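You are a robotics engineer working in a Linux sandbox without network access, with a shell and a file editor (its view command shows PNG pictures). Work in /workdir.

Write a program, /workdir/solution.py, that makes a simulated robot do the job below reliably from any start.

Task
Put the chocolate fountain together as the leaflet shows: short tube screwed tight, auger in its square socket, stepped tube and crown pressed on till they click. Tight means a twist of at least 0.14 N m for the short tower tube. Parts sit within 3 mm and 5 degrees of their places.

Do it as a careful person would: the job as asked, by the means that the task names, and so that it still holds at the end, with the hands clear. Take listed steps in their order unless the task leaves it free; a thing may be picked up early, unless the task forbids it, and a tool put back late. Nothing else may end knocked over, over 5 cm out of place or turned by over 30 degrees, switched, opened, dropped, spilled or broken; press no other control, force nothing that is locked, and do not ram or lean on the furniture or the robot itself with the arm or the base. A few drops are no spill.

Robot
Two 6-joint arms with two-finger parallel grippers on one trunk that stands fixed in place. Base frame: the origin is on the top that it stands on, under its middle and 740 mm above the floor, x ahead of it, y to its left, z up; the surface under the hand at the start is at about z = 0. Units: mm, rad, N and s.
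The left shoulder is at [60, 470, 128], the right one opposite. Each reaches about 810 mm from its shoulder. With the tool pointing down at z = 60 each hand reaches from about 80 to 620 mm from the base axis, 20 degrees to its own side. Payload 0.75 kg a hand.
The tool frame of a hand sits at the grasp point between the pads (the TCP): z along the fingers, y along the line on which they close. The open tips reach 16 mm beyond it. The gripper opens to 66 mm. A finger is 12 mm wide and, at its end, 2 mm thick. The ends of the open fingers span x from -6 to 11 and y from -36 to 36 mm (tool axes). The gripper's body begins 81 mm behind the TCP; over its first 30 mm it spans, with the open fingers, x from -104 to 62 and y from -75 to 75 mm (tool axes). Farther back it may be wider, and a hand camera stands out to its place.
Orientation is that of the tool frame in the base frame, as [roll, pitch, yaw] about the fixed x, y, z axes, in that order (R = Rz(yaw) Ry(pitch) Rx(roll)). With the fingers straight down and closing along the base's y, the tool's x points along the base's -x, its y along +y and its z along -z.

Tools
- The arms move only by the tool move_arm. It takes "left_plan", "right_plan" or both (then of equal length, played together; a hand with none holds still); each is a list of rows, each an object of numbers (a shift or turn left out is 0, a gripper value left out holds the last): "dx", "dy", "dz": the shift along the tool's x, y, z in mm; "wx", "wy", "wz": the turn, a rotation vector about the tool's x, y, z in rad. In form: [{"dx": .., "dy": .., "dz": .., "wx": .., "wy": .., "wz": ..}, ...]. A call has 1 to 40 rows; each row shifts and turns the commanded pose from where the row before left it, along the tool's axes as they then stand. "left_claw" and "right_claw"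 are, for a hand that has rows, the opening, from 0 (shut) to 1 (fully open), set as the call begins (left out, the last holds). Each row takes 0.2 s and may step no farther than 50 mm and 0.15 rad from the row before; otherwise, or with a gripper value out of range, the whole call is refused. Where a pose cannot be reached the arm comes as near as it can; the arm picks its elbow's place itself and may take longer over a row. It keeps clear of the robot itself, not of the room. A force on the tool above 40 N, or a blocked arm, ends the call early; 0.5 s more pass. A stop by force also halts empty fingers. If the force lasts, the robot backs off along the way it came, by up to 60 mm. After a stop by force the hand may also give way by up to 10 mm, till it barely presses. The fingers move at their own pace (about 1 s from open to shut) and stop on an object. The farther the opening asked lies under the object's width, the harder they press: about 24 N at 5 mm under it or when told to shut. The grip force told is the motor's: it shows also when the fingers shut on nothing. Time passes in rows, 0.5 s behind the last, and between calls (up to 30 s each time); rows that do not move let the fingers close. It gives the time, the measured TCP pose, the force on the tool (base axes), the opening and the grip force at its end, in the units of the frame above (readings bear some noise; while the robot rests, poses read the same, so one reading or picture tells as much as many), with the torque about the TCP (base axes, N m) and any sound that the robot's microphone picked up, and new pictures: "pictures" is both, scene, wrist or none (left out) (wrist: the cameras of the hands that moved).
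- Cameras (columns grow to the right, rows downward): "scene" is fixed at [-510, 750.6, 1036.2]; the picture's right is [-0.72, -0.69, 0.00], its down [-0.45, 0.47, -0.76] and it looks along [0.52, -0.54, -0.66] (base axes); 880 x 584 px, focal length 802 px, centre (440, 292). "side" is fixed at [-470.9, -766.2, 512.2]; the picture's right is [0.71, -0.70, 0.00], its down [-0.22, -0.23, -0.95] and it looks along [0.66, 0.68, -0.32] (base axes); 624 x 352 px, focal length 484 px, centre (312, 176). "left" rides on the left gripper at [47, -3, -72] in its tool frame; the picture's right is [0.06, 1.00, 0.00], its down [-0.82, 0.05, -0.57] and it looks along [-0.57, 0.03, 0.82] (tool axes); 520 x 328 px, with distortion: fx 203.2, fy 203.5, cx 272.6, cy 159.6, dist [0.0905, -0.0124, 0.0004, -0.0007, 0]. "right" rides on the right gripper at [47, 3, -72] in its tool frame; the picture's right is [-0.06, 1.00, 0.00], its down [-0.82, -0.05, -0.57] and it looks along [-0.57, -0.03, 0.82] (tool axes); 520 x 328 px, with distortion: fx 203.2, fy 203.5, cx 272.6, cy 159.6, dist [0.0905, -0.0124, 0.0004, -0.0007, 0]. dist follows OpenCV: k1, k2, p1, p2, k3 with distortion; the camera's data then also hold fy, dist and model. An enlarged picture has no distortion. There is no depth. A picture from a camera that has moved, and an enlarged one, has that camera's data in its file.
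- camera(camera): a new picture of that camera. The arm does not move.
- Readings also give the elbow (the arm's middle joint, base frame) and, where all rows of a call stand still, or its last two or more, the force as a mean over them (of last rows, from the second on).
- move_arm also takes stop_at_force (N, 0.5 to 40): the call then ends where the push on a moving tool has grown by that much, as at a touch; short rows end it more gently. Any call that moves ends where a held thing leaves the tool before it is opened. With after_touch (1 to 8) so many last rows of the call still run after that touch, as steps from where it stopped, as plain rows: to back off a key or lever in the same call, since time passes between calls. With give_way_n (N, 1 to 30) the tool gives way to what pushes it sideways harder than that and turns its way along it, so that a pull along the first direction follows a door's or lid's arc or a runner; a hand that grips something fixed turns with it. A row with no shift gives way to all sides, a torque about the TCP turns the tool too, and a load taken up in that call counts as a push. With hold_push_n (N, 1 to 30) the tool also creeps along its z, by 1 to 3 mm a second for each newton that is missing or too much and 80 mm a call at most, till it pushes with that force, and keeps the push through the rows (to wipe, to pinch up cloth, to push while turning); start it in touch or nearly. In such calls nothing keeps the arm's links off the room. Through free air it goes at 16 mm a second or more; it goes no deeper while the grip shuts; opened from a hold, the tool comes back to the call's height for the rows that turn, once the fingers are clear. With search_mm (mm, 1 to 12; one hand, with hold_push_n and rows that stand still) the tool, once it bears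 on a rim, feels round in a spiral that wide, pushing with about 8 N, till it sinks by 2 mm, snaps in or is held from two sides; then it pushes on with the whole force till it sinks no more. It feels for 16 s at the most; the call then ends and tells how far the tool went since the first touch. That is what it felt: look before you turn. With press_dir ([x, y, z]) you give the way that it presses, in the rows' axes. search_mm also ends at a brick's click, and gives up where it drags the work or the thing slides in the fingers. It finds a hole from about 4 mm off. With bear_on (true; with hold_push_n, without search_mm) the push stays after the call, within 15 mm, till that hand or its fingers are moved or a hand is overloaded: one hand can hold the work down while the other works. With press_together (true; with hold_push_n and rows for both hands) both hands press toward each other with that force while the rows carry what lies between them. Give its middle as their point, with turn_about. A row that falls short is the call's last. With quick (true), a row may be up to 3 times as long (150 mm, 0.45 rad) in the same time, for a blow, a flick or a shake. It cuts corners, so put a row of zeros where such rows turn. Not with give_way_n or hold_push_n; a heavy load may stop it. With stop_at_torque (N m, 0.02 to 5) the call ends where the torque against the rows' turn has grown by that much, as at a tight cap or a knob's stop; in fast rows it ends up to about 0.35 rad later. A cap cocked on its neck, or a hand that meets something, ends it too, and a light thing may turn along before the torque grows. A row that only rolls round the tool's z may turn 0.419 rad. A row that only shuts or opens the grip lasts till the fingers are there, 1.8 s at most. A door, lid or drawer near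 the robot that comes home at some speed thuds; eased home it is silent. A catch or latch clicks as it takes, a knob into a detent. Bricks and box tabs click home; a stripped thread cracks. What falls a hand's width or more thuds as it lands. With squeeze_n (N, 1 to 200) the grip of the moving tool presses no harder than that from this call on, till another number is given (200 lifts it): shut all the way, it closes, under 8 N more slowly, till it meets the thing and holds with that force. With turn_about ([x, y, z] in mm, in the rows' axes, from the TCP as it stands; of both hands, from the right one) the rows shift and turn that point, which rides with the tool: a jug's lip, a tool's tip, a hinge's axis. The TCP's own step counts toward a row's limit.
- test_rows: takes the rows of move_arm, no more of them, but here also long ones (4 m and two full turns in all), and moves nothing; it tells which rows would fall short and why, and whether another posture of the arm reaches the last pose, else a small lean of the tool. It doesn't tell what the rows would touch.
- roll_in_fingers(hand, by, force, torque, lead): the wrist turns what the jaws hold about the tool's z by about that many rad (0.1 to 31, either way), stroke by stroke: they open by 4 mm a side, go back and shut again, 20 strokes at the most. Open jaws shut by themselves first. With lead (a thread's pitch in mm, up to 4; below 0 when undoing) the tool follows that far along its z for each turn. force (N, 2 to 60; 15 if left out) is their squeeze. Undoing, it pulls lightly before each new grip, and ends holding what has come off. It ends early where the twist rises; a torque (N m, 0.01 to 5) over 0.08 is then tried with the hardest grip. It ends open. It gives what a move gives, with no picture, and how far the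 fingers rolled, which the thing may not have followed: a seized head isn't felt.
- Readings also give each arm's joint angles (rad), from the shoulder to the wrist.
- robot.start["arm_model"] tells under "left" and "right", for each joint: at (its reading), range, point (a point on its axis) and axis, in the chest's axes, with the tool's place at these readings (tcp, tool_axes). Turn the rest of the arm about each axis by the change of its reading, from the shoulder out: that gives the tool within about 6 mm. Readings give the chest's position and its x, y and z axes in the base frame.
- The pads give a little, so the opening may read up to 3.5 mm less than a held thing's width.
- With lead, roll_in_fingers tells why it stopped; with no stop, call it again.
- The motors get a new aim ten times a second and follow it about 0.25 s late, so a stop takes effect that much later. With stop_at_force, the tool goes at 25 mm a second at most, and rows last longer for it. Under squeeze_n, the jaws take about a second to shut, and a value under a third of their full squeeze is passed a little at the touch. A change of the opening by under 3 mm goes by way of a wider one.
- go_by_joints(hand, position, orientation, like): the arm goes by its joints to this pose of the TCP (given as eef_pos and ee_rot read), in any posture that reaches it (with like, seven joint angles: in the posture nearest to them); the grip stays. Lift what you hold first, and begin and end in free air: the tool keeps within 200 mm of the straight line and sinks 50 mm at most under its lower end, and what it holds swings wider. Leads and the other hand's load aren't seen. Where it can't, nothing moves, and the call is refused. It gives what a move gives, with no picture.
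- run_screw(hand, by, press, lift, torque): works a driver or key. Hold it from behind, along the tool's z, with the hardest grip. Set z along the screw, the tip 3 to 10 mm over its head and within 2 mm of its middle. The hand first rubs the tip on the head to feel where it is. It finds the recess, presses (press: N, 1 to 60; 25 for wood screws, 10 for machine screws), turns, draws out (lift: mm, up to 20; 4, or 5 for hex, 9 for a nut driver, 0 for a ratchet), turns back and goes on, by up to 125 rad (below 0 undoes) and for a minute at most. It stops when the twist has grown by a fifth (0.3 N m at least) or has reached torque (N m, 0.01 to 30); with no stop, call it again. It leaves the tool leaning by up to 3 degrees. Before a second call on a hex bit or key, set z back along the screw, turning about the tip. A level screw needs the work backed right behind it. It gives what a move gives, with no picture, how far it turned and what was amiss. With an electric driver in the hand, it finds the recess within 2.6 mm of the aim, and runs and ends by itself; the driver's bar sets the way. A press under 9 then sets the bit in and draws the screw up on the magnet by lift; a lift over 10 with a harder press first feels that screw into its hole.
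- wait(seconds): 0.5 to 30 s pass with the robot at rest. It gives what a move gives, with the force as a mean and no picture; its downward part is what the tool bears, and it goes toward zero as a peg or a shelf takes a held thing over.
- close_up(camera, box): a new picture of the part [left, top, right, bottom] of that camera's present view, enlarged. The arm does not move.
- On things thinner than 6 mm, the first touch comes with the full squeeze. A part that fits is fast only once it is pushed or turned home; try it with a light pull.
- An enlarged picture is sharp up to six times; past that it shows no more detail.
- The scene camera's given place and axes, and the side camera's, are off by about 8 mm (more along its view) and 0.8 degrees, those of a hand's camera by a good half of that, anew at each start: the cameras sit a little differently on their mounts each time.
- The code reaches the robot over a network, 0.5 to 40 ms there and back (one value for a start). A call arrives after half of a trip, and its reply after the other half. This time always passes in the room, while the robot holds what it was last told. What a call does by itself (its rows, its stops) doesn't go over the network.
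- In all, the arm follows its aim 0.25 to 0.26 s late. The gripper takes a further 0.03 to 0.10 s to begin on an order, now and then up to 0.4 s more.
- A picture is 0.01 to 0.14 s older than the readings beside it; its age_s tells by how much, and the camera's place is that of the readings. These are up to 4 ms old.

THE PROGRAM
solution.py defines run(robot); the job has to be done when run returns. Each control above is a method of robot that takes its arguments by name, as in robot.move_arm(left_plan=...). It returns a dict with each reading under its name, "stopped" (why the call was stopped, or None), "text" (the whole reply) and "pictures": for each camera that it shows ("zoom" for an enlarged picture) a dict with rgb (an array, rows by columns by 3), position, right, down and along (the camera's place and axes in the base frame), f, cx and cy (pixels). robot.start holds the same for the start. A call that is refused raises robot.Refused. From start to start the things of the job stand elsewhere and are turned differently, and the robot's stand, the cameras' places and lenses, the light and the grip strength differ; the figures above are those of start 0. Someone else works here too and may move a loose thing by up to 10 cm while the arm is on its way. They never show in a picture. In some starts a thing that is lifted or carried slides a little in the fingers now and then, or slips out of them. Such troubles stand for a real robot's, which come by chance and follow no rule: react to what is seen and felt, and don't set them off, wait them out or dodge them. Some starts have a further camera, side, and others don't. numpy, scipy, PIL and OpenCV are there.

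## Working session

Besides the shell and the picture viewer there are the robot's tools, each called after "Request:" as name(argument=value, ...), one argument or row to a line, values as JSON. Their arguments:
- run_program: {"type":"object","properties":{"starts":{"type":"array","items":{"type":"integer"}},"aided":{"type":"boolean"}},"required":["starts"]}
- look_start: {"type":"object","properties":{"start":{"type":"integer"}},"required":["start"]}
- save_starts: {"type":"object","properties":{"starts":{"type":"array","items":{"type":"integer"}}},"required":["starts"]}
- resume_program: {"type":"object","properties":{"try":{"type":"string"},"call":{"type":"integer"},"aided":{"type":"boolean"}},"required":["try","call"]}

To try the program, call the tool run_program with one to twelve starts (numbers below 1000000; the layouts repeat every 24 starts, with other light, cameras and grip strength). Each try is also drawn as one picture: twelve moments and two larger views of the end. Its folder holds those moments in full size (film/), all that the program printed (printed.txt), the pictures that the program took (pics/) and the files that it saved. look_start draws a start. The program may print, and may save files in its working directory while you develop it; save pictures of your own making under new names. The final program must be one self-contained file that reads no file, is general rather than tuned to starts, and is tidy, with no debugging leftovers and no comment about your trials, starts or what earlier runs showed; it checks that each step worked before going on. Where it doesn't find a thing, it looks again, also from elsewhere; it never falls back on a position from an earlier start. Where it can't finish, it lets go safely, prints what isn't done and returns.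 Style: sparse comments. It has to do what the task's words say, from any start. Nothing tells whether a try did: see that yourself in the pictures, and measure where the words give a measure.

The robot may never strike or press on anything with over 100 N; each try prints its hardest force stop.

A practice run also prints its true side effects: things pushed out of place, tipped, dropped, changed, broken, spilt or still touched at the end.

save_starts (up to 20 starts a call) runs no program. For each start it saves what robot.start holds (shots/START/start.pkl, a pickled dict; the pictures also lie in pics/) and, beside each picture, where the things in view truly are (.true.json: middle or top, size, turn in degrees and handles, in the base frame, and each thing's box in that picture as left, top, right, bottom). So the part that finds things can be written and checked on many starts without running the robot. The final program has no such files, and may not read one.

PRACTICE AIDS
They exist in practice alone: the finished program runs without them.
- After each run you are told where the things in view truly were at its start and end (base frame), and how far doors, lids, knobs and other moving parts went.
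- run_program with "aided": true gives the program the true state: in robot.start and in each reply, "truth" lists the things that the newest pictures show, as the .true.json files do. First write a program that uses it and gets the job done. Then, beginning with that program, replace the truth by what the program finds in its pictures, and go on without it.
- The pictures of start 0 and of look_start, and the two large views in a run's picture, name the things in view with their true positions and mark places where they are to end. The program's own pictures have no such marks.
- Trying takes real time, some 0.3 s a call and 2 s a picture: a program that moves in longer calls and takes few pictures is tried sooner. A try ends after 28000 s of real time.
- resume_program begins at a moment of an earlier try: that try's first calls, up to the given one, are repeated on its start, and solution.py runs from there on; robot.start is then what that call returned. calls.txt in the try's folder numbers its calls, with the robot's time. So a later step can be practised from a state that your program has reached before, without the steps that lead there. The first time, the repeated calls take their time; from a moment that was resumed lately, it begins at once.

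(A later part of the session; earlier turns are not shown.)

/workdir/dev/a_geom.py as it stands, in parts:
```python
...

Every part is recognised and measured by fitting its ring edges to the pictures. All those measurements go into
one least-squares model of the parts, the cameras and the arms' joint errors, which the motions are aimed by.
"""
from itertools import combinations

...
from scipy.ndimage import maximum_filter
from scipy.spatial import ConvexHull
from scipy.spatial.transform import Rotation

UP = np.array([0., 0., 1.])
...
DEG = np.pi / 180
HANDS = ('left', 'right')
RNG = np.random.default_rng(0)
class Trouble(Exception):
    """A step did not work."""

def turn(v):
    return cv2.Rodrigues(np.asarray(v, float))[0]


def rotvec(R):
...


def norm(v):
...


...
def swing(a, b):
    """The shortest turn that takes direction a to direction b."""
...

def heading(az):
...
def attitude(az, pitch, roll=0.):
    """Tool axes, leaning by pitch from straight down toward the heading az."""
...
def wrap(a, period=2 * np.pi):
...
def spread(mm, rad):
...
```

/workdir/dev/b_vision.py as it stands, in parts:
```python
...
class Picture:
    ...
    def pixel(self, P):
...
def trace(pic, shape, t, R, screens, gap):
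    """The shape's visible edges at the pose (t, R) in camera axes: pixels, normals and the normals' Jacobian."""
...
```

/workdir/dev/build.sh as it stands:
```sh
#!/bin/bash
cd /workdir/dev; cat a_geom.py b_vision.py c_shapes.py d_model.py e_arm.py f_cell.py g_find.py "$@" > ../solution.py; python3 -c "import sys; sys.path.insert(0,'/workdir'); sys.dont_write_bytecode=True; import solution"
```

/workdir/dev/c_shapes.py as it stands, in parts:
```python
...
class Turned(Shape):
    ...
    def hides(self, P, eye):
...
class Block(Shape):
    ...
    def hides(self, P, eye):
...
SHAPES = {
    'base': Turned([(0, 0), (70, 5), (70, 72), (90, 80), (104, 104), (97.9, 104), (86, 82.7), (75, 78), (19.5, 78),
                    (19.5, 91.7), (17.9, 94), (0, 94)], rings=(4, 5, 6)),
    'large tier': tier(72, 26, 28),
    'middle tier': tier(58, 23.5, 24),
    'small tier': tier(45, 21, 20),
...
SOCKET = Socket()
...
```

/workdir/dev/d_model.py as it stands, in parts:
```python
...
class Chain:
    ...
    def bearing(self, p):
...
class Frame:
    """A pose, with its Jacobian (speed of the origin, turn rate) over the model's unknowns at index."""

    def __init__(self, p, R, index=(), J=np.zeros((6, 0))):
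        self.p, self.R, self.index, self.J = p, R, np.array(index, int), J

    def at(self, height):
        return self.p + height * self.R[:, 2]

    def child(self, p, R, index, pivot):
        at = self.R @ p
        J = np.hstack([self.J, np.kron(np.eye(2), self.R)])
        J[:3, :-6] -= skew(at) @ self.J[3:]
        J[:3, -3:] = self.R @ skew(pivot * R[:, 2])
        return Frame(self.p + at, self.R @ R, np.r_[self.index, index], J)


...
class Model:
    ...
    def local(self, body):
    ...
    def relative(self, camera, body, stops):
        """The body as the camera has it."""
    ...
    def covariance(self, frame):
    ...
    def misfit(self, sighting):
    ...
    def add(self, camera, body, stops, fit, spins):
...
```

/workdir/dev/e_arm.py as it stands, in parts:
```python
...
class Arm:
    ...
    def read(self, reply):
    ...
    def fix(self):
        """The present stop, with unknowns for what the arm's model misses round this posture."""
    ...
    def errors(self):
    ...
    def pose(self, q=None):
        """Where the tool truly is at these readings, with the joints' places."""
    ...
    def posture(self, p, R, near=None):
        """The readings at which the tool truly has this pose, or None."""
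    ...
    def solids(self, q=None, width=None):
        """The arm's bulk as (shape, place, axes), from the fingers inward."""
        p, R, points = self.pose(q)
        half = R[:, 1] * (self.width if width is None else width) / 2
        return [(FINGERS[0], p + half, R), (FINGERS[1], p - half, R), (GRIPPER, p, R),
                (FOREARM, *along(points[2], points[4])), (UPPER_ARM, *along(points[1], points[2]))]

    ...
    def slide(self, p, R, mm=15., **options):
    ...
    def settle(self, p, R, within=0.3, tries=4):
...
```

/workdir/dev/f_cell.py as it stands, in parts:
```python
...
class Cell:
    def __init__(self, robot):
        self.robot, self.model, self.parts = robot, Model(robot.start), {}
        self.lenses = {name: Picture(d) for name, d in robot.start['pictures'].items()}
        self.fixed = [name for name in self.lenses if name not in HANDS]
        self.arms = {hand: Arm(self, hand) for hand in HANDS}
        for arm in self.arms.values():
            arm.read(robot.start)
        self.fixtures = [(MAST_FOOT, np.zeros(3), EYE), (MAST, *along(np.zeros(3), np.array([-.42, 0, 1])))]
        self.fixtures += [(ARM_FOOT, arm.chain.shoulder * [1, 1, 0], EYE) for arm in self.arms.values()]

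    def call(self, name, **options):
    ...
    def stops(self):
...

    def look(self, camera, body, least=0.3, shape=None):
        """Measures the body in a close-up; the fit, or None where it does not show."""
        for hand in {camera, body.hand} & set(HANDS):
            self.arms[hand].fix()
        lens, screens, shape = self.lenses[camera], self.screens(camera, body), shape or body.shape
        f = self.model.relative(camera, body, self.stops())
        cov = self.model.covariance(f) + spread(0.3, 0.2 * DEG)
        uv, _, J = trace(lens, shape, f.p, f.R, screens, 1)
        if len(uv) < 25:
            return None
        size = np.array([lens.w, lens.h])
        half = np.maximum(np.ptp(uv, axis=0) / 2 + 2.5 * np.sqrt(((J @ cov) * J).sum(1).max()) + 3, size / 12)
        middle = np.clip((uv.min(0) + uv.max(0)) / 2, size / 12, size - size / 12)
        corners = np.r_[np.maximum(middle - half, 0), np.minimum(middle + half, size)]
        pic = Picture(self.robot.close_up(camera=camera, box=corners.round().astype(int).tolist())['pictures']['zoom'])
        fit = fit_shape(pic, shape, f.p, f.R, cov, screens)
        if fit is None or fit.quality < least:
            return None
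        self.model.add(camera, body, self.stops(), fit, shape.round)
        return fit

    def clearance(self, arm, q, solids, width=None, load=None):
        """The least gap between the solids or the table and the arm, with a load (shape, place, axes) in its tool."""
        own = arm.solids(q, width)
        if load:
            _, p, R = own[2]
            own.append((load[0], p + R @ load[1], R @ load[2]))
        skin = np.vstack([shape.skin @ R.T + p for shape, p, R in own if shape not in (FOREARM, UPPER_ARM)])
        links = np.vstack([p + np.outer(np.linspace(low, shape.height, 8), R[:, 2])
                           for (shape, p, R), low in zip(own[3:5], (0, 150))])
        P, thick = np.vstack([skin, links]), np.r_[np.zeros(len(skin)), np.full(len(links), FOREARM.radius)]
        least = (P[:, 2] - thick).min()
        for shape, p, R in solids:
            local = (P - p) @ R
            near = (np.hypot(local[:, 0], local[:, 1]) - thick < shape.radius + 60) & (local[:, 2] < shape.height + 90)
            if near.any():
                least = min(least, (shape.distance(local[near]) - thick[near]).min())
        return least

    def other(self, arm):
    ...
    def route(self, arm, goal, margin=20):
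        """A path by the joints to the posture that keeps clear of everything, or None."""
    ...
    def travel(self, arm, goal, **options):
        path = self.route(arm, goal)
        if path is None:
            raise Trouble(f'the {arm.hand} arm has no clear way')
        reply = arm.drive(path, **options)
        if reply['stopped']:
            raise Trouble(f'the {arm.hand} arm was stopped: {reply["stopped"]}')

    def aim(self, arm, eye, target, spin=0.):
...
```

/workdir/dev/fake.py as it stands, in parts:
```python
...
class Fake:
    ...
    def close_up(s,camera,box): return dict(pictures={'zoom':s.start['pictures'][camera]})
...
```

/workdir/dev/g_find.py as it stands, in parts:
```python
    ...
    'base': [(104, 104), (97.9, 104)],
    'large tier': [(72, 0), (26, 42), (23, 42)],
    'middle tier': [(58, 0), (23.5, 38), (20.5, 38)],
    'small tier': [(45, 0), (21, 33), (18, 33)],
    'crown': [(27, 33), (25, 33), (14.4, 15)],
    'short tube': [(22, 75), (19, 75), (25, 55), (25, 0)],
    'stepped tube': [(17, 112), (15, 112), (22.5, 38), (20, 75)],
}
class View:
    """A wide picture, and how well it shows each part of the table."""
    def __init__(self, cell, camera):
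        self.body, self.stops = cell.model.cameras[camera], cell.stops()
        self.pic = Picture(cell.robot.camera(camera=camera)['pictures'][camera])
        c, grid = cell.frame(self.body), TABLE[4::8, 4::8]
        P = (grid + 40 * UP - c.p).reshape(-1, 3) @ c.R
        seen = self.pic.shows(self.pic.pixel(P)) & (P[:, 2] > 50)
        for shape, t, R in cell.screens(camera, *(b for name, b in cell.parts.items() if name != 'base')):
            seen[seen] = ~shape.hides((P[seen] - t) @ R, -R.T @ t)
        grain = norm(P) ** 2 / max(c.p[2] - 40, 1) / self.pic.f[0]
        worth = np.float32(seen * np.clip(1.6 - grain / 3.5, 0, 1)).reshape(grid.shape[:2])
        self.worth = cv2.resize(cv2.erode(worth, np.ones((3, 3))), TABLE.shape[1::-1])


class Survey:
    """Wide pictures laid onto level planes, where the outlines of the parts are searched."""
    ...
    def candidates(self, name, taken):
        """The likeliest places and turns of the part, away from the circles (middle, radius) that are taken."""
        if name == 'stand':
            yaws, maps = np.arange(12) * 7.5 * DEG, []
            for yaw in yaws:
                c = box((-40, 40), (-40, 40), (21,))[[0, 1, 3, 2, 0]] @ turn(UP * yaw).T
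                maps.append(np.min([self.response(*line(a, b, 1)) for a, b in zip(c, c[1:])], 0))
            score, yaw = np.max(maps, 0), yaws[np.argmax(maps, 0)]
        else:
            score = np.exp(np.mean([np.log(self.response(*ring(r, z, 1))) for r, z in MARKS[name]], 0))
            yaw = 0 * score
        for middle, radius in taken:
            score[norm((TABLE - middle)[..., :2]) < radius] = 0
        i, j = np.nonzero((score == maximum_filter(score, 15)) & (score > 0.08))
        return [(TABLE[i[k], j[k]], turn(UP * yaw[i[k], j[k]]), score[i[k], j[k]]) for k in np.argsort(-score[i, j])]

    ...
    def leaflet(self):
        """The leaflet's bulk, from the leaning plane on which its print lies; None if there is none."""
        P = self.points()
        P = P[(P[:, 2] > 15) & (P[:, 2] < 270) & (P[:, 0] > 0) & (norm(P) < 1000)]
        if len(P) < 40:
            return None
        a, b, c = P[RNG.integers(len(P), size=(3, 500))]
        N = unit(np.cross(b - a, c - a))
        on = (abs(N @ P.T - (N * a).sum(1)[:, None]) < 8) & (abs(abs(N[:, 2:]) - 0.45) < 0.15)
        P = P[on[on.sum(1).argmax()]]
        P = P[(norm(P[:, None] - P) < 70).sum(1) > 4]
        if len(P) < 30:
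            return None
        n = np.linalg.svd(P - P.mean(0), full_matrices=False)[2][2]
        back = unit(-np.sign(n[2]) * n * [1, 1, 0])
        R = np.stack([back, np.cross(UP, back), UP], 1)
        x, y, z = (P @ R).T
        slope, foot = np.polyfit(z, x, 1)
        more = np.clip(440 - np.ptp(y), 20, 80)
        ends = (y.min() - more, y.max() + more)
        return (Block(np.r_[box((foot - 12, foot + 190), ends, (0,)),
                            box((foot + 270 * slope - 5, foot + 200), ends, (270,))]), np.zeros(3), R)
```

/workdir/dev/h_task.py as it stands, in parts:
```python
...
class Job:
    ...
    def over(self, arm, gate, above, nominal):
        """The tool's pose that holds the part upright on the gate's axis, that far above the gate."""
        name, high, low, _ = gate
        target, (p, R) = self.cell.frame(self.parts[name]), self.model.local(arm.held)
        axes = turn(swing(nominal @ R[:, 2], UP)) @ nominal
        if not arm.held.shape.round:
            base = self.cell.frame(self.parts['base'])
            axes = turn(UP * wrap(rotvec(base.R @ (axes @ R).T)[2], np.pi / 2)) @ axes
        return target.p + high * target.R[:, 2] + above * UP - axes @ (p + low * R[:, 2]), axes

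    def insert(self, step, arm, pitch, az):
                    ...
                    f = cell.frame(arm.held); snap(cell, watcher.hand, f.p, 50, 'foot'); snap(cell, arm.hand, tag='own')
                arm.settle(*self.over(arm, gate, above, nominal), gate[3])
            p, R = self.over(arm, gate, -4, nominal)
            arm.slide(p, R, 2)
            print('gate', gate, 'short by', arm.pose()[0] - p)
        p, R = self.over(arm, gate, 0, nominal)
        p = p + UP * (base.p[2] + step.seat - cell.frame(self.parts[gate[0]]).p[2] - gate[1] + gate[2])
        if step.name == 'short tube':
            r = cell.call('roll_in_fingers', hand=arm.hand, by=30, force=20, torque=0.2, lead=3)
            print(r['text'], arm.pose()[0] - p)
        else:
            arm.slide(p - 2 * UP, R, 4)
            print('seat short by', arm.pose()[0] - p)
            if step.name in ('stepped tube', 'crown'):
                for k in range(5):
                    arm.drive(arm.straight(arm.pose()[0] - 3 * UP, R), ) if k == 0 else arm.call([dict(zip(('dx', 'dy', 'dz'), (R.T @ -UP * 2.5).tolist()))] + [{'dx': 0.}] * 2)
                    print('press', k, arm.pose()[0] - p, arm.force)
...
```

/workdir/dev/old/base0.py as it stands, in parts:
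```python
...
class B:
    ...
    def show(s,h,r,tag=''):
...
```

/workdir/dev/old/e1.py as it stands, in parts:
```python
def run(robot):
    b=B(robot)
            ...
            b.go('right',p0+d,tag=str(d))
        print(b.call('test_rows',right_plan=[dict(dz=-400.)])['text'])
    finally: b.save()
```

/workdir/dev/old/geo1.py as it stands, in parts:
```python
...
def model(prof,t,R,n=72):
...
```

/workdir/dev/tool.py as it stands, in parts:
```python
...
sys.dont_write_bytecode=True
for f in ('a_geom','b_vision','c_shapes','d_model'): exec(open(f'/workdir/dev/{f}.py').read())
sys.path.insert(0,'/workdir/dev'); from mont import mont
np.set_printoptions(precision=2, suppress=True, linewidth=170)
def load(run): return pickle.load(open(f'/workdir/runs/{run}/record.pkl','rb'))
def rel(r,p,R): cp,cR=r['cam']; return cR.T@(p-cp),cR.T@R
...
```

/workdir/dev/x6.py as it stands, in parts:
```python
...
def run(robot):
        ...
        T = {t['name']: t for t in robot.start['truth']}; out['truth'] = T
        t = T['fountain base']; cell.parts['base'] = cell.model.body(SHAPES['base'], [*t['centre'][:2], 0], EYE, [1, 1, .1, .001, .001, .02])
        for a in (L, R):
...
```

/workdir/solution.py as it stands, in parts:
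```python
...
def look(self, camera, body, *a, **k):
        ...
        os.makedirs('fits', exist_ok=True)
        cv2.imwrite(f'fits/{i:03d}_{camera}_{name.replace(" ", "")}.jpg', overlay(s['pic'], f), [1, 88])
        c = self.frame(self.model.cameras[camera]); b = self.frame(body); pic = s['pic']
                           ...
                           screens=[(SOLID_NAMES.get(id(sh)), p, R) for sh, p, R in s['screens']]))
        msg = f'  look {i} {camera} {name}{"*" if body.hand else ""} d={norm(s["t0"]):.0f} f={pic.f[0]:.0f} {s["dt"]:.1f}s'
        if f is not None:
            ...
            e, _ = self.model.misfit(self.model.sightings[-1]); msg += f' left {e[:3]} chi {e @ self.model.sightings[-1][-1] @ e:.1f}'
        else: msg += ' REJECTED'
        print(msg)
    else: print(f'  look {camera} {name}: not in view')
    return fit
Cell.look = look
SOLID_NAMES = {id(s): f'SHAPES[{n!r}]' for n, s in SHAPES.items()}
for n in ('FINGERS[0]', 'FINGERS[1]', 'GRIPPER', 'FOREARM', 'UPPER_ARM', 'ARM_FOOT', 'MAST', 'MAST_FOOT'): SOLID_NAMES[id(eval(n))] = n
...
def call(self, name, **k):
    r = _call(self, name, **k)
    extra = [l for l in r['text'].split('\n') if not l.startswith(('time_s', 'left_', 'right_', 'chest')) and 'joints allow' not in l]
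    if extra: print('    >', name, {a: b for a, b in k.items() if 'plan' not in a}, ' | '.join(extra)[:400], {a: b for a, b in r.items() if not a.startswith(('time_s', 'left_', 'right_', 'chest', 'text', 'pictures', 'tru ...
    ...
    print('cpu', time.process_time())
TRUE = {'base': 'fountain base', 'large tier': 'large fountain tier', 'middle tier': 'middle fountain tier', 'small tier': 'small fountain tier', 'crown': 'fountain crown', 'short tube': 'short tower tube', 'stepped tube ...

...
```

```bash
cd /workdir/dev; python3 - <<'E'
def sub(f, a, b):
    f='/workdir/dev/'+f; s=open(f).read(); assert s.count(a)==1, (f,a,s.count(a)); open(f,'w').write(s.replace(a,b))
sub('g_find.py','''        P = P[(norm(P[:, None] - P) < 70).sum(1) > 4]
''','''        group = connected_components(norm(P[:, None] - P) < 60)[1]
        P = P[group == np.bincount(group, minlength=1).argmax()]
''')
sub('a_geom.py','from scipy.spatial import ConvexHull\n','from scipy.sparse.csgraph import connected_components\nfrom scipy.spatial import ConvexHull\n')
s=open('f_cell.py').read()
a=s.index("    def look(self"); b=s.index("    def clearance(")
s=s[:a]+'''    def sees(self, camera, body, shape=None):
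        """The pixels and Jacobian of the body's edges that the camera should show."""
        f = self.model.relative(camera, body, self.stops())
        return trace(self.lenses[camera], shape or body.shape, f.p, f.R, self.screens(camera, body), 1)[::2]

    def look(self, camera, body, shape=None, yaws=(0,)):
        """Measures the body in a close-up, trying these turns about its axis. False where it does not show."""
        for hand in {camera, body.hand} & set(HANDS):
            self.arms[hand].fix()
        lens, screens, shape = self.lenses[camera], self.screens(camera, body), shape or body.shape
        f = self.model.relative(camera, body, self.stops())
        cov = self.model.covariance(f) + spread(0.3, 0.2 * DEG)
        uv, J = self.sees(camera, body, shape)
        if len(uv) < 25:
            return False
        size = np.array([lens.w, lens.h])
        half = np.maximum(np.ptp(uv, axis=0) / 2 + 2.5 * np.sqrt(((J @ cov) * J).sum(1).max()) + 3, size / 12)
        middle = np.clip((uv.min(0) + uv.max(0)) / 2, size / 12, size - size / 12)
        corners = np.r_[np.maximum(middle - half, 0), np.minimum(middle + half, size)]
        pic = Picture(self.robot.close_up(camera=camera, box=corners.round().astype(int).tolist())['pictures']['zoom'])
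        fits = [(fit_shape(pic, shape, f.p, f.R @ turn(UP * yaw), cov, screens), yaw) for yaw in yaws]
        fit, yaw = max(fits, key=lambda pair: pair[0].quality if pair[0] else 0)
        if fit is None or fit.quality < 0.33:
            return False
        body.R = body.R @ turn(UP * yaw)
        self.model.add(camera, body, self.stops(), fit, shape.round)
        return True

'''+s[b:]
s+='''
    def vantage(self, arm, target, stances, sides=(0, .5, -.5, 1, -1, 1.6, -1.6, 2.3, -2.3), avoid=(), without=()):
        """Takes the hand's camera to the first stance (back, up) and side from which it has the target in view."""
        solids = self.solids() + self.other(arm).solids() + list(avoid)
        for back, up in stances:
            for side in sides:
                az = arm.chain.bearing(target) + side
                eye = target - back * heading(az) + up * UP
                q = self.aim(arm, eye, target, np.clip(wrap(arm.chain.bearing(eye) - az), -2.4, 2.4))
                if q is None or self.clearance(arm, q, solids) < 30:
                    continue
                if any(shape.hides((target - p)[None] @ R, (eye - p) @ R)[0] for shape, p, R in self.solids(without)):
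                    continue
                path = self.route(arm, q)
                if path:
                    self.follow(arm, path)
                    return True
        return False

    def park(self, arm):
        q = arm.posture(arm.chain.shoulder + [220, 0, 250], attitude(0, 0.3))
        if abs(q - arm.q).max() > 0.1:
            self.travel(arm, q)
'''
s=s.replace('''            raise Trouble(f'the {arm.hand} arm has no clear way')
        reply =''','''            raise Trouble(f'the {arm.hand} arm has no clear way')
        self.follow(arm, path, **options)

    def follow(self, arm, path, **options):
        reply =''')
open('f_cell.py','w').write(s)
E
cat > h_scout.py <<'E'


class Scout:
    """Calibrates the arms on the fountain's base, and finds the parts."""
    # The camera's place for each calibrating look: back from the base, aside, height; and the hand's spin.
    STANCES = [(230, 0, 420, 0), (60, 90, 380, -1.3), (220, 120, 400, -2.6), (300, -40, 350, -0.3),
               (90, -100, 400, 1.4), (200, -130, 390, 2.6), (130, 0, 350, 0)]
    LOOSE = ['large tier', 'middle tier', 'small tier', 'stand', 'crown', 'short tube', 'stepped tube']

    def __init__(self, cell):
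        self.cell, self.model, self.parts = cell, cell.model, cell.parts

    def start(self):
        cell = self.cell
        for arm in sorted(cell.arms.values(), key=lambda arm: -arm.pose()[0][2]):
            cell.follow(arm, arm.sweep(arm.q, arm.q + [0, -0.25, 0, 0, 0, 0]))
            cell.park(arm)
        views = [View(cell, camera) for camera in cell.fixed]
        self.find_base(views)
        for arm in cell.arms.values():
            views += self.calibrate(arm) + self.sweep(arm)
        survey = Survey(self.model, views)
        cell.fixtures += filter(None, [survey.leaflet()])
        for name in self.LOOSE:
            for p, R in survey.candidates(name, self.taken(name))[:1]:
                self.suppose(name, p, R)
        for name in self.LOOSE:
            if name not in self.parts or not self.confirm(name):
                self.find(name, survey)

    def suppose(self, name, p, R, mm=5.):
        self.parts[name] = self.model.body(SHAPES[name], p, R, [mm, mm, .2, .002, .002, .2 if name == 'base' else .1])
        if name == 'stand':
            self.parts['auger'] = self.model.body(SHAPES['auger'], p + 5 * UP, R, [mm, mm, 1, .02, .02, .1])

    def taken(self, name):
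        bodies = [b for other, b in self.parts.items() if other not in (name, 'auger') and not b.hand]
        return [(self.cell.frame(b).p, b.shape.radius + 10) for b in bodies]

    def find_base(self, views):
        def hand_views():
            for arm in self.cell.arms.values():
                for x, y in ((300, 0), (350, 250), (150, 150)):
                    if self.cell.vantage(arm, np.array([x, y * np.sign(arm.chain.shoulder[1]), 100]), [(230, 320)]):
                        yield View(self.cell, arm.hand)
                self.cell.park(arm)

        for view in chain(views, hand_views()):
            for p, R in Survey(self.model, [view]).candidates('base', [])[:3]:
                self.suppose('base', p, R, 25)
                if self.cell.look(view.camera, self.parts['base']):
                    return [self.cell.park(arm) for arm in self.cell.arms.values()]
                del self.parts['base']
        raise Trouble('the base is not to be seen')

    def calibrate(self, arm):
        cell, base, views, seen = self.cell, self.parts['base'], [], 0
        for back, side, z, spin in self.STANCES:
            foot = cell.frame(base).p
            az = arm.chain.bearing(foot)
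            eye = foot - back * heading(az) + side * heading(az + np.pi / 2) + z * UP
            q = cell.aim(arm, eye, foot + 100 * UP, spin)
            path = q is not None and cell.route(arm, q)
            if path:
                cell.follow(arm, path)
                seen += cell.look(arm.hand, base)
                views.append(View(cell, arm.hand))
        if seen < 4:
            raise Trouble(f'the {arm.hand} camera does not make out the base')
        cell.look(arm.hand, base, SOCKET, np.arange(4) * np.pi / 8)
        return views

    def sweep(self, arm):
        """Wide pictures of the arm's side of the table."""
        views, side = [], np.sign(arm.chain.shoulder[1])
        for x, y in ((70, 60), (480, 130), (470, 400), (260, 330), (170, 560)):
            if self.cell.vantage(arm, np.array([x, side * y, 0]), [(150, 400), (90, 400)]):
                views.append(View(self.cell, arm.hand))
        self.cell.park(arm)
        return views

    def watchers(self, target, stances, without=()):
        """Takes one hand after the other to look at the target, and yields it there."""
        for arm in sorted(self.cell.arms.values(), key=lambda arm: norm(target - arm.chain.shoulder)):
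            self.cell.park(self.cell.other(arm))
            for sides in (0, .4, -.4, .8, -.8), (1.3, -1.3, 1.8, -1.8, 2.4, -2.4):
                if self.cell.vantage(arm, target, stances, sides, without=without):
                    yield arm

    def confirm(self, name):
        """Looks closely whether the part is where it is thought to be."""
        body = self.parts[name]
        bodies = [body] + [self.parts['auger']] * (name == 'stand')
        target = self.cell.frame(body).at(max(b.shape.height for b in bodies) / 2)
        for arm in islice(self.watchers(target, [(170, 330 - target[2]), (110, 340 - target[2])], bodies), 2):
            if self.cell.look(arm.hand, body):
                if name != 'stand':
                    return True
                f = self.cell.frame(body)
                self.parts['auger'] = self.model.body(SHAPES['auger'], f.at(5), f.R, [1.5, 1.5, 1, .02, .02, .06])
                if self.cell.look(arm.hand, self.parts['auger'], yaws=np.arange(4) * np.pi / 2):
                    return True
        return False

    def find(self, name, survey=None):
        """Searches the part: round where it was last, then all over the table."""
        def surveys():
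            yield from filter(None, [survey])
            views = [View(self.cell, camera) for camera in self.cell.fixed]
            if old and not survey:
                near = self.watchers(self.cell.frame(old).p * [1, 1, 0], [(150, 360), (90, 380)], [old])
                views += [View(self.cell, arm.hand) for arm in islice(near, 2)]
                yield Survey(self.model, views)
            for arm in self.cell.arms.values():
                self.cell.park(self.cell.other(arm))
                views += self.sweep(arm)
            yield Survey(self.model, views)

        old = self.parts.get(name)
        for found in surveys():
            for p, R in found.candidates(name, self.taken(name))[:3]:
                self.suppose(name, p, R)
                if self.confirm(name):
                    return
        raise Trouble(f'the {name} is not to be found')
E
python3 - <<'E'
def sub(f, a, b):
    f='/workdir/dev/'+f; s=open(f).read(); assert s.count(a)==1, (f,a,s.count(a)); open(f,'w').write(s.replace(a,b))
sub('a_geom.py','import combinations','import chain, combinations, islice')
sub('g_find.py',"        self.body, self.stops = cell.model.cameras[camera], cell.stops()","        self.camera, self.body, self.stops = camera, cell.model.cameras[camera], cell.stops()")
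sub('g_find.py',"turn(UP * yaw[i[k], j[k]]), score[i[k], j[k]]) for","turn(UP * yaw[i[k], j[k]])) for")
E
cat > i_task.py <<'E'


# ---------------------------------------------------------------- the job

Gate = namedtuple('Gate', 'part high low tight')  # the height low on the held part passes the height high on this part
Step = namedtuple('Step', 'name height width pitches seat gates')  # held at this height and width, to sit at seat

STEPS = [
    Step('short tube', 43, 50, (0, 25, 40), 78, [Gate('base', 94, 0, True)]),
    Step('auger', 180, 11.5, (25, 35, 45), 78, [Gate('short tube', 75, 0, False), Gate('base', 94, 0, True)]),
    Step('large tier', 36, 52, (58,), 106.2, [Gate('auger', 191, 26.8, False), Gate('short tube', 75, 26.8, True)]),
    Step('stepped tube', 55, 40, (35, 45), 141,
         [Gate('auger', 191, 0, False), Gate('auger', 163, 0, False), Gate('short tube', 75, 0, True)]),
    Step('middle tier', 32, 47, (40, 30, 50), 154.2,
         [Gate('auger', 191, 22.8, False), Gate('stepped tube', 112, 22.8, False), Gate('stepped tube', 74, 22.8, True)]),
    Step('small tier', 28, 42, (25, 35, 45), 196.2,
         [Gate('auger', 191, 18.8, False), Gate('stepped tube', 112, 18.8, True)]),
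    Step('crown', 26, 54, (25, 35, 45), 239, [Gate('auger', 191, 0, False), Gate('stepped tube', 112, 0, True)]),
]
PAD = np.array([2.7, 0, 9])
STILL = [{'dx': 0.}]


class Job:
    def __init__(self, robot):
        self.cell = Cell(robot)
        self.scout, self.model, self.parts = Scout(self.cell), self.cell.model, self.cell.parts
        self.tower = ['base']

    def frame(self, name):
        return self.cell.frame(self.parts[name])

    def top(self):
        return max(self.frame(name).p[2] + SHAPES[name].height for name in self.tower)

    def grip(self, step, point, az, pitch):
        """The tool's pose that holds the part at that point."""
        R = attitude(az, pitch * DEG)
        return point - R @ (PAD if pitch else PAD * UP), R

    def rise(self, step):
        return SHAPES[step.name].height - step.height + 35

    def shaft(self, arm, step, foot, az, pitch, rise, solids):
        """The cost and the top posture of an upright way down to the grip; None if blocked or out of reach."""
        p, R = self.grip(step, foot + step.height * UP, az, pitch)
        path = []
        for z in np.linspace(rise, 0, 3):
            path.append(arm.posture(p + z * UP, R, path[-1] if path else None))
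            if path[-1] is None or arm.chain.room(path[-1]) < 0.1:
                return None
        gap = min(self.cell.clearance(arm, q, solids, 66) for q in path)
        if gap < 4 or abs(path[-1] - path[0]).max() > 1.2:
            return None
        room = min(arm.chain.room(q) for q in path)
        return 30 / min(gap, 25) + 0.2 / room + norm(path[-1] - path[0]), path[0]

    def plan(self, step):
        """The arm, the pitch and the headings for taking the part and for setting it on the tower."""
        part, base, at = self.parts[step.name], self.frame('base'), self.frame(step.name)
        seat, twist = base.at(step.seat), rotvec(base.R @ at.R.T)[2]
        solids = self.cell.solids([part] + [self.parts['stand']] * (step.name == 'auger'))
        rest = self.cell.solids([part] + [self.parts[name] for name in self.tower])
        options, ways = [], np.arange(-12, 12) * 15 * DEG
        for arm in self.cell.arms.values():
            for k, pitch in enumerate(step.pitches if norm(at.p - arm.chain.shoulder) < 780 else ()):
                places = [(to, self.shaft(arm, step, seat, to, pitch, self.top() + 15 - seat[2], rest))
                          for to in arm.chain.bearing(seat) + ways[9:16]]
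                places = [(to, *way) for to, way in places if way]
                for az in (arm.chain.bearing(seat) - twist + ways) if places else ():
                    pick = self.shaft(arm, step, at.p, az, pitch, self.rise(step), solids)
                    for to, cost, q in places if pick else ():
                        if part.shape.round or abs(wrap(az + twist - to, np.pi / 2)) < 0.01:
                            cost += pick[0] + 0.3 * norm(q - pick[1]) + 0.2 * abs(q[5]) + 0.3 * k
                            options.append((cost + 5 * (pitch > step.pitches[0] == 0), arm, pitch, az, to))
        if not options:
            raise Trouble(f'no grip takes the {step.name} to the tower')
        return min(options, key=lambda option: option[0])[1:]

    def renew(self, name, sigma, pivot=0.):
        """Lets the part's pose be unknown again by that much."""
        old = self.parts[name]
        self.parts[name] = self.model.body(old.shape, *self.model.local(old), sigma, old.hand, pivot)
        if old.hand:
            self.cell.arms[old.hand].held = self.parts[name]
        return self.parts[name]

    def spot(self, arm, name):
        """Whether the hand's camera shows the standing part where it was, or close by."""
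        if self.cell.look(arm.hand, self.parts[name]):
            return True
        return self.cell.look(arm.hand, self.renew(name, [8, 8, .5, .01, .01, .1]))

    def track(self, arm, step):
        """Checks that the hand still holds the part, and measures how."""
        if arm.width < step.width - 6:
            raise Trouble(f'the {step.name} is not in the hand')
        for k in 1, 4:
            if self.cell.look(arm.hand, self.renew(step.name, k * np.array([2, .7, 2, .015, .06, .015]), step.height)):
                return
        raise Trouble(f'the {step.name} does not show in the hand')

    def take(self, step, arm, pitch, az):
        cell = self.cell

        def aim(above):
            p, R = self.grip(step, self.frame(step.name).at(step.height), az, pitch)
            return p + above * UP, R

        cell.travel(arm, arm.posture(*aim(self.rise(step))), claw=66)
        if not self.spot(arm, step.name):
            raise Moved(f'the {step.name} is not where it was')
        arm.settle(*aim(self.rise(step) - 12), 2.5, 2)
        arm.slide(*aim(6))
        arm.settle(*aim(0), 1.2, 3)
        if not self.spot(arm, step.name):
            arm.slide(*aim(self.rise(step)))
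            raise Moved(f'the {step.name} is not where it was')
        arm.settle(*aim(0), 2, 2)
        arm.call(STILL * 5, claw=0)
        f, (p, R, _) = self.frame(step.name), arm.pose()
        arm.held = self.parts[step.name] = self.model.body(SHAPES[step.name], R.T @ (f.p - p), R.T @ f.R, [1] * 6, arm.hand)
        arm.slide(p + self.rise(step) * UP, R)
        self.track(arm, step)

    def over(self, arm, gate, above, nominal):
        """The tool's pose that holds the part upright on the gate's axis, that far above the gate."""
        p, R = self.model.local(arm.held)
        axes = turn(swing(nominal @ R[:, 2], UP)) @ nominal
        if not arm.held.shape.round:
            axes = turn(UP * wrap(rotvec(self.frame('base').R @ (axes @ R).T)[2], np.pi / 2)) @ axes
        return self.frame(gate.part).at(gate.high) + above * UP - axes @ (p + gate.low * R[:, 2]), axes

    def offset(self, arm, gate):
        return self.cell.frame(arm.held).at(gate.low) - self.frame(gate.part).at(gate.high)

    def shift(self, arm, by, mm=15., **options):
        p, R, _ = arm.pose()
        return arm.slide(p + by, R, mm, **options)

    def watch(self, arm, step, gate):
        self.track(arm, step)
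        watcher = self.cell.other(arm).hand
        self.cell.look(watcher, arm.held)
        for camera in watcher, arm.hand:
            self.cell.look(camera, self.parts[gate.part])

    def enter(self, arm, step, gate, nominal):
        """Lines the held part up just above the gate and lowers it in; where it catches, it is lifted again."""
        for attempt in range(8):
            arm.slide(*self.over(arm, gate, 10 if attempt == 0 else 6, nominal))
            if gate.tight or attempt or gate is step.gates[0]:
                self.watch(arm, step, gate)
            arm.slide(*self.over(arm, gate, 4, nominal))
            aside = RNG.normal(size=3) * [.5, .5, 0] * (attempt > 2)
            for _ in range(6):
                e = self.offset(arm, gate) + aside
                if norm(e[:2]) < (0.6 if gate.tight else 1.5):
                    break
                self.shift(arm, -e * [1, 1, 0] - UP * (max(0.3, e[2] - 4) if e[2] > 1 else e[2] - 5))
            e = self.offset(arm, gate) + aside
            self.shift(arm, -e * [.5, .5, 0] - UP * (e[2] + 8), 2.5, touch=True)
            if gate.tight:
                self.track(arm, step)
            log('gate', gate, attempt, e, '->', self.offset(arm, gate))
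            if self.offset(arm, gate)[2] < -3.5 or step.name == 'short tube':
                return
        raise Trouble(f'the {step.name} does not go onto the {gate.part}')

    def insert(self, step, arm, pitch, az):
        cell, watcher, nominal = self.cell, self.cell.other(arm), attitude(az, pitch * DEG)
        first, last = step.gates[0], step.gates[-1]
        hover = self.top() + 15 - self.frame(first.part).at(first.high)[2] + first.low
        way = [arm.posture(*self.over(arm, gate, above, nominal)) for gate, above in ((first, hover), (last, -10))]
        if any(q is None for q in way):
            raise Trouble(f'the {step.name} is held awry')
        cell.vantage(watcher, self.frame('base').at((self.top() + step.seat) / 2), [(220, 90), (260, 120), (300, 160)],
                     (0, .4, -.4), [solid for q in way for solid in arm.solids(q)], [self.parts[n] for n in self.tower])
        cell.look(watcher.hand, self.parts['base'])
        cell.travel(arm, way[0])
        for gate in step.gates:
            self.enter(arm, step, gate, nominal)
        self.seat(step, arm, nominal)

    def release(self, step, arm):
        f = self.cell.frame(arm.held)
        arm.call(STILL * 5, claw=66)
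        arm.held = None
        self.parts[step.name] = self.model.body(SHAPES[step.name], f.p, f.R, [1, 1, 3, .02, .02, .05])
        self.tower.append(step.name)
        self.shift(arm, UP * (self.top() + 30 - arm.pose()[0][2]))
        for camera in HANDS:
            self.cell.look(camera, self.parts[step.name])
        f = self.frame(step.name)
        log('PLACED', step.name, f.p - self.frame('base').p, np.degrees(swing(UP, f.R[:, 2])))

    def mount(self, step):
        for attempt in range(3):
            arm, pitch, az, to = self.plan(step)
            log('=====', step.name, arm.hand, pitch, np.degrees([az, to]))
            self.cell.park(self.cell.other(arm))
            try:
                self.take(step, arm, pitch, az)
                break
            except Moved as e:
                log(e)
                self.scout.find('stand' if step.name == 'auger' else step.name)
        self.insert(step, arm, pitch, to)
        self.release(step, arm)
E
python3 - <<'E'
def sub(f, a, b):
    f='/workdir/dev/'+f; s=open(f).read(); assert s.count(a)==1, (f,a,s.count(a)); open(f,'w').write(s.replace(a,b))
sub('a_geom.py','from itertools','from collections import namedtuple\nfrom itertools')
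sub('a_geom.py','''def turn(v):''','''class Moved(Trouble):
    """A part is not where it was."""


def turn(v):''')
E
mv h_task.py x4.py x6.py old/; sed -i 's/g_find.py "\$@"/g_find.py h_scout.py i_task.py "$@"/' build.sh
cat > dbg.py <<'E'


# ---- development only
import pickle, time, os, io, traceback
np.set_printoptions(precision=2, suppress=True, linewidth=200)
LOGF = open('log.txt', 'w', buffering=1)
def log(*a): print(*a, file=LOGF)
TRUE = {'base': 'fountain base', 'large tier': 'large fountain tier', 'middle tier': 'middle fountain tier', 'small tier': 'small fountain tier', 'crown': 'fountain crown', 'short tube': 'short tower tube', 'stepped tube': 'stepped tower tube', 'stand': 'auger stand', 'auger': 'fountain auger'}
SHOTS, RECORD, LAST, NCALL = [], [], {}, [0]
class Spy:
    def __init__(s, robot): s._r = robot; s.start = robot.start; s.Refused = robot.Refused
    def __getattr__(s, name):
        def f(**k):
            NCALL[0] += 1; r = getattr(s._r, name)(**k)
            if r.get('truth') is not None: LAST['truth'] = {t['name']: t for t in r['truth']}
            extra = [l for l in r['text'].split('\n') if not l.startswith(('time_s', 'left_', 'right_', 'chest')) and 'joints allow' not in l]
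            if name not in ('camera', 'close_up') and (extra or set(k) - {'left_plan', 'right_plan'}): log('    >', NCALL[0], name, {a: b for a, b in k.items() if 'plan' not in a}, ' | '.join(extra)[:500], 'w', r.get('left_grip_width'), r.get('right_grip_width'))
            LAST['reply'] = r
            return r
        return f
_fit_shape = fit_shape
def fit_shape(pic, shape, t0, R0, cov, screens=()):
    t = time.process_time()
    fit = _fit_shape(pic, shape, t0, R0, cov, screens)
    SHOTS.append(dict(pic=pic, t0=t0, R0=R0, cov=cov, fit=fit, dt=time.process_time() - t, screens=screens, shape=shape))
    return fit
def overlay(pic, fit, scale=1.3):
    im = cv2.resize(pic.rgb[:, :, ::-1], None, fx=scale, fy=scale, interpolation=cv2.INTER_CUBIC)
    if fit is not None:
        for (u, v), q in zip(fit.uv, fit.support):
            cv2.circle(im, (int(round(((u + .5) * scale - .5) * 16)), int(round(((v + .5) * scale - .5) * 16))), 14, (0, 255, 0) if q > .2 else (255, 0, 255), -1, cv2.LINE_AA, 4)
    return im
_look = Cell.look
def look(self, camera, body, *a, **k):
    SHOTS.clear()
    name = ([m for m, s in SHAPES.items() if s is body.shape] + ['?'])[0]
    ok = _look(self, camera, body, *a, **k)
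    if SHOTS:
        s = max(SHOTS, key=lambda s: s['fit'].quality if s['fit'] else 0); f = s['fit']; i = NCALL[0]
        os.makedirs('fits', exist_ok=True)
        cv2.imwrite(f'fits/{i:03d}_{camera}_{name.replace(" ", "")}.jpg', overlay(s['pic'], f), [1, 85])
        c = self.frame(self.model.cameras[camera]); b = self.frame(body); pic = s['pic']
        RECORD.append(dict(call=i, camera=camera, name=name, hand=body.hand, data=dict(f=pic.f[0], cx=pic.c[0] + .5, cy=pic.c[1] + .5), jpg=cv2.imencode('.jpg', pic.rgb, [1, 97])[1], t0=s['t0'], R0=s['R0'], cov=s['cov'], cam=(c.p, c.R), body=(b.p, b.R), ok=ok,
                           fit=f and (f.t, f.R, f.quality), arms={h: (a.q, a.width, a.pose()[:2]) for h, a in self.arms.items()},
                           screens=[(SOLID_NAMES.get(id(sh)), p, R) for sh, p, R in s['screens']]))
        msg = f'  look {i} {camera} {name}{"*" if body.hand else ""} d={norm(s["t0"]):.0f}'
        if f is not None:
            msg += f' q={f.quality:.2f} n={len(f.uv)} moved {f.t - s["t0"]} {np.degrees(norm(swing(f.R[:, 2], s["R0"][:, 2]))):.1f}deg'
        if len(SHOTS) > 1: msg += ' of ' + str([round(float(s['fit'].quality), 2) for s in SHOTS if s['fit']])
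        if ok:
            e, _ = self.model.misfit(self.model.sightings[-1]); msg += f' chi {e @ self.model.sightings[-1][-1] @ e:.0f}'
        else: msg += ' REJECTED'
        t = LAST.get('truth', {}).get(TRUE.get(name))
        if t: msg += f' | true {t["centre"]} tilt {t["tilt"]} off {(b.at(body.shape.height / 2) - t["centre"]).round(1)}'
        log(msg)
    else: log(f'  look {camera} {name}: not in view')
    return ok
Cell.look = look
SOLID_NAMES = {id(s): f'SHAPES[{n!r}]' for n, s in SHAPES.items()}
for n in ('FINGERS[0]', 'FINGERS[1]', 'GRIPPER', 'FOREARM', 'UPPER_ARM', 'ARM_FOOT', 'MAST', 'MAST_FOOT'): SOLID_NAMES[id(eval(n))] = n
_drive = Arm.drive
def drive(self, path, **k):
    r = _drive(self, path, **k); p, R, _ = self.pose(); p1, R1, _ = self.pose(path[-1])
    log(f'  m{NCALL[0]} t={r["time_s"]:.0f} {self.hand} {len(path)} -> {p.round(1)} err {(p - p1).round(1)} rot {np.degrees(norm(rotvec(R @ R1.T))):.1f} F {self.force} w {self.width} {r["stopped"] or ""}')
    return r
Arm.drive = drive
def snap(cell, camera, P=None, rad=None, tag=''):
    c = cell.frame(cell.model.cameras[camera]); lens = cell.lenses[camera]
    if P is None: d = cell.robot.camera(camera=camera)['pictures'][camera]
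    else:
        t = c.R.T @ (P - c.p); uv = lens.pixel(t); size = np.array([lens.w, lens.h]); half = np.maximum(lens.f[0] * rad / t[2], size / 12)
        try: d = cell.robot.close_up(camera=camera, box=np.r_[np.maximum(uv - half, 0), np.minimum(uv + half, size)].round().astype(int).tolist())['pictures']['zoom']
        except cell.robot.Refused as e: log('refused', tag, e); return
    os.makedirs('snaps', exist_ok=True); cv2.imwrite(f'snaps/{NCALL[0]:03d}_{tag}.png', d['rgb'][..., ::-1])
def save_record(cell):
    pickle.dump(dict(record=RECORD, x=cell.model.x, cams={n: cell.model.local(b) for n, b in cell.model.cameras.items()}, parts={n: (cell.frame(b).p, cell.frame(b).R) for n, b in cell.parts.items()}), open('record.pkl', 'wb'))
    for h in HANDS:
        x = cell.model.x[cell.model.errors[h]]; log(h, 'dq', np.degrees(x[:6]), 'dp', x[6:], 'cam', cell.model.local(cell.model.cameras[h])[0], np.degrees(cell.model.x[cell.model.cameras[h].index[3:]]))
    log('cpu', time.process_time(), 'unknowns', len(cell.model.x))
E
cat > x7.py <<'E'


def seat(self, step, arm, nominal):
    cell, gate = self.cell, step.gates[-1]; watcher = cell.other(arm)
    def state(tag):
        self.track(arm, step); cell.look(watcher.hand, arm.held); f = cell.frame(arm.held)
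        log('STATE', tag, f.p - self.frame('base').p, np.degrees(swing(UP, f.R[:, 2])), 'tool', arm.pose()[0], arm.force, 'in hand', self.model.local(arm.held)[0])
    if step.name == 'short tube':
        state('lowered'); snap(cell, watcher.hand, self.frame('base').at(95), 40, 'thread')
        self.shift(arm, -5 * UP, 2.5, touch=True); state('pushed')
        cell.park(watcher)
        for k in range(3):
            r = cell.call('roll_in_fingers', hand=arm.hand, by=30, force=20, torque=0.2, lead=3.2); log(arm.pose()[0], arm.q)
            if r['stopped']: break
        arm.lag = np.zeros(6); arm.held = self.parts[step.name] = self.model.body(SHAPES[step.name], arm.pose()[1].T @ (self.frame('base').at(78) - arm.pose()[0]), arm.pose()[1].T, [1] * 6, arm.hand)
        return
    d = self.frame('base').at(step.seat)[2] - cell.frame(arm.held).p[2]
    arm.slide(*self.over(arm, gate, self.offset(arm, gate)[2] + d - 3, nominal), 4, touch=True); state('lowered')
    if step.name in ('stepped tube', 'crown'):
        for n in (8, 15, 25):
            r = arm.call(STILL * 12, hold_push_n=n, press_dir=(arm.pose()[1].T @ -UP).tolist()); arm.lag = np.zeros(6); state(f'pressed {n}')
Job.seat = seat
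def run(robot):
    job = Job(Spy(robot))
    try:
        job.scout.start()
        for step in STEPS: job.mount(step)
    except Exception as e: log(traceback.format_exc()); print(repr(e))
    finally: save_record(job.cell)
E
./build.sh dbg.py x7.py; rm -f /workdir/dev/log.txt
```

```text
(no output)
```

Request:
run_program(
  starts=[0],
  aided=true,
)

```text
start 0: the program ran to its end; ended at 211 s after 115 calls; force stops 0; side effects: none; picture: runs/009_start0/film.png
truly, at the start (base frame, mm): fountain auger middle [132.0, -268.0, 101.0], turned -108.0 degrees; large fountain tier middle [355.0, 213.0, 21.0], turned 3.0 degrees; middle fountain tier middle [275.0, -200.0, 19.0], turned -163.0 degrees; small fountain tier middle [431.0, -436.0, 17.0], turned 7.0 degrees; short tower tube middle [445.0, -221.0, 38.0], turned 94.0 degrees; stepped tower tube middle [112.0, -58.0, 56.0], turned -27.0 degrees; fountain crown middle [95.0, 254.0, 16.0], turned 42.0 degrees; fountain base middle [300.0, 0.0, 52.0], turned -90.0 degrees; fountain leaflet middle [562.0, 207.0, 133.0], turned -92.0 degrees; auger stand middle [132.0, -268.0, 11.0], turned -108.0 degrees
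truly, at the end (base frame, mm): fountain auger middle [132.0, -268.0, 101.0], turned -108.0 degrees; large fountain tier middle [355.0, 213.0, 21.0], turned 3.0 degrees; middle fountain tier middle [275.0, -200.0, 19.0], turned -163.0 degrees; small fountain tier middle [431.0, -436.0, 17.0], turned 7.0 degrees; short tower tube middle [300.0, 0.0, 120.0], turned -30.0 degrees; stepped tower tube middle [112.0, -58.0, 56.0], turned -27.0 degrees; fountain crown middle [95.0, 254.0, 16.0], turned 42.0 degrees; fountain base middle [300.0, 0.0, 52.0], turned -90.0 degrees; fountain leaflet middle [562.0, 207.0, 133.0], turned -92.0 degrees; auger stand middle [132.0, -268.0, 11.0], turned -108.0 degrees
Trouble('the right arm does not reach [295.  -1. 183.]')
```

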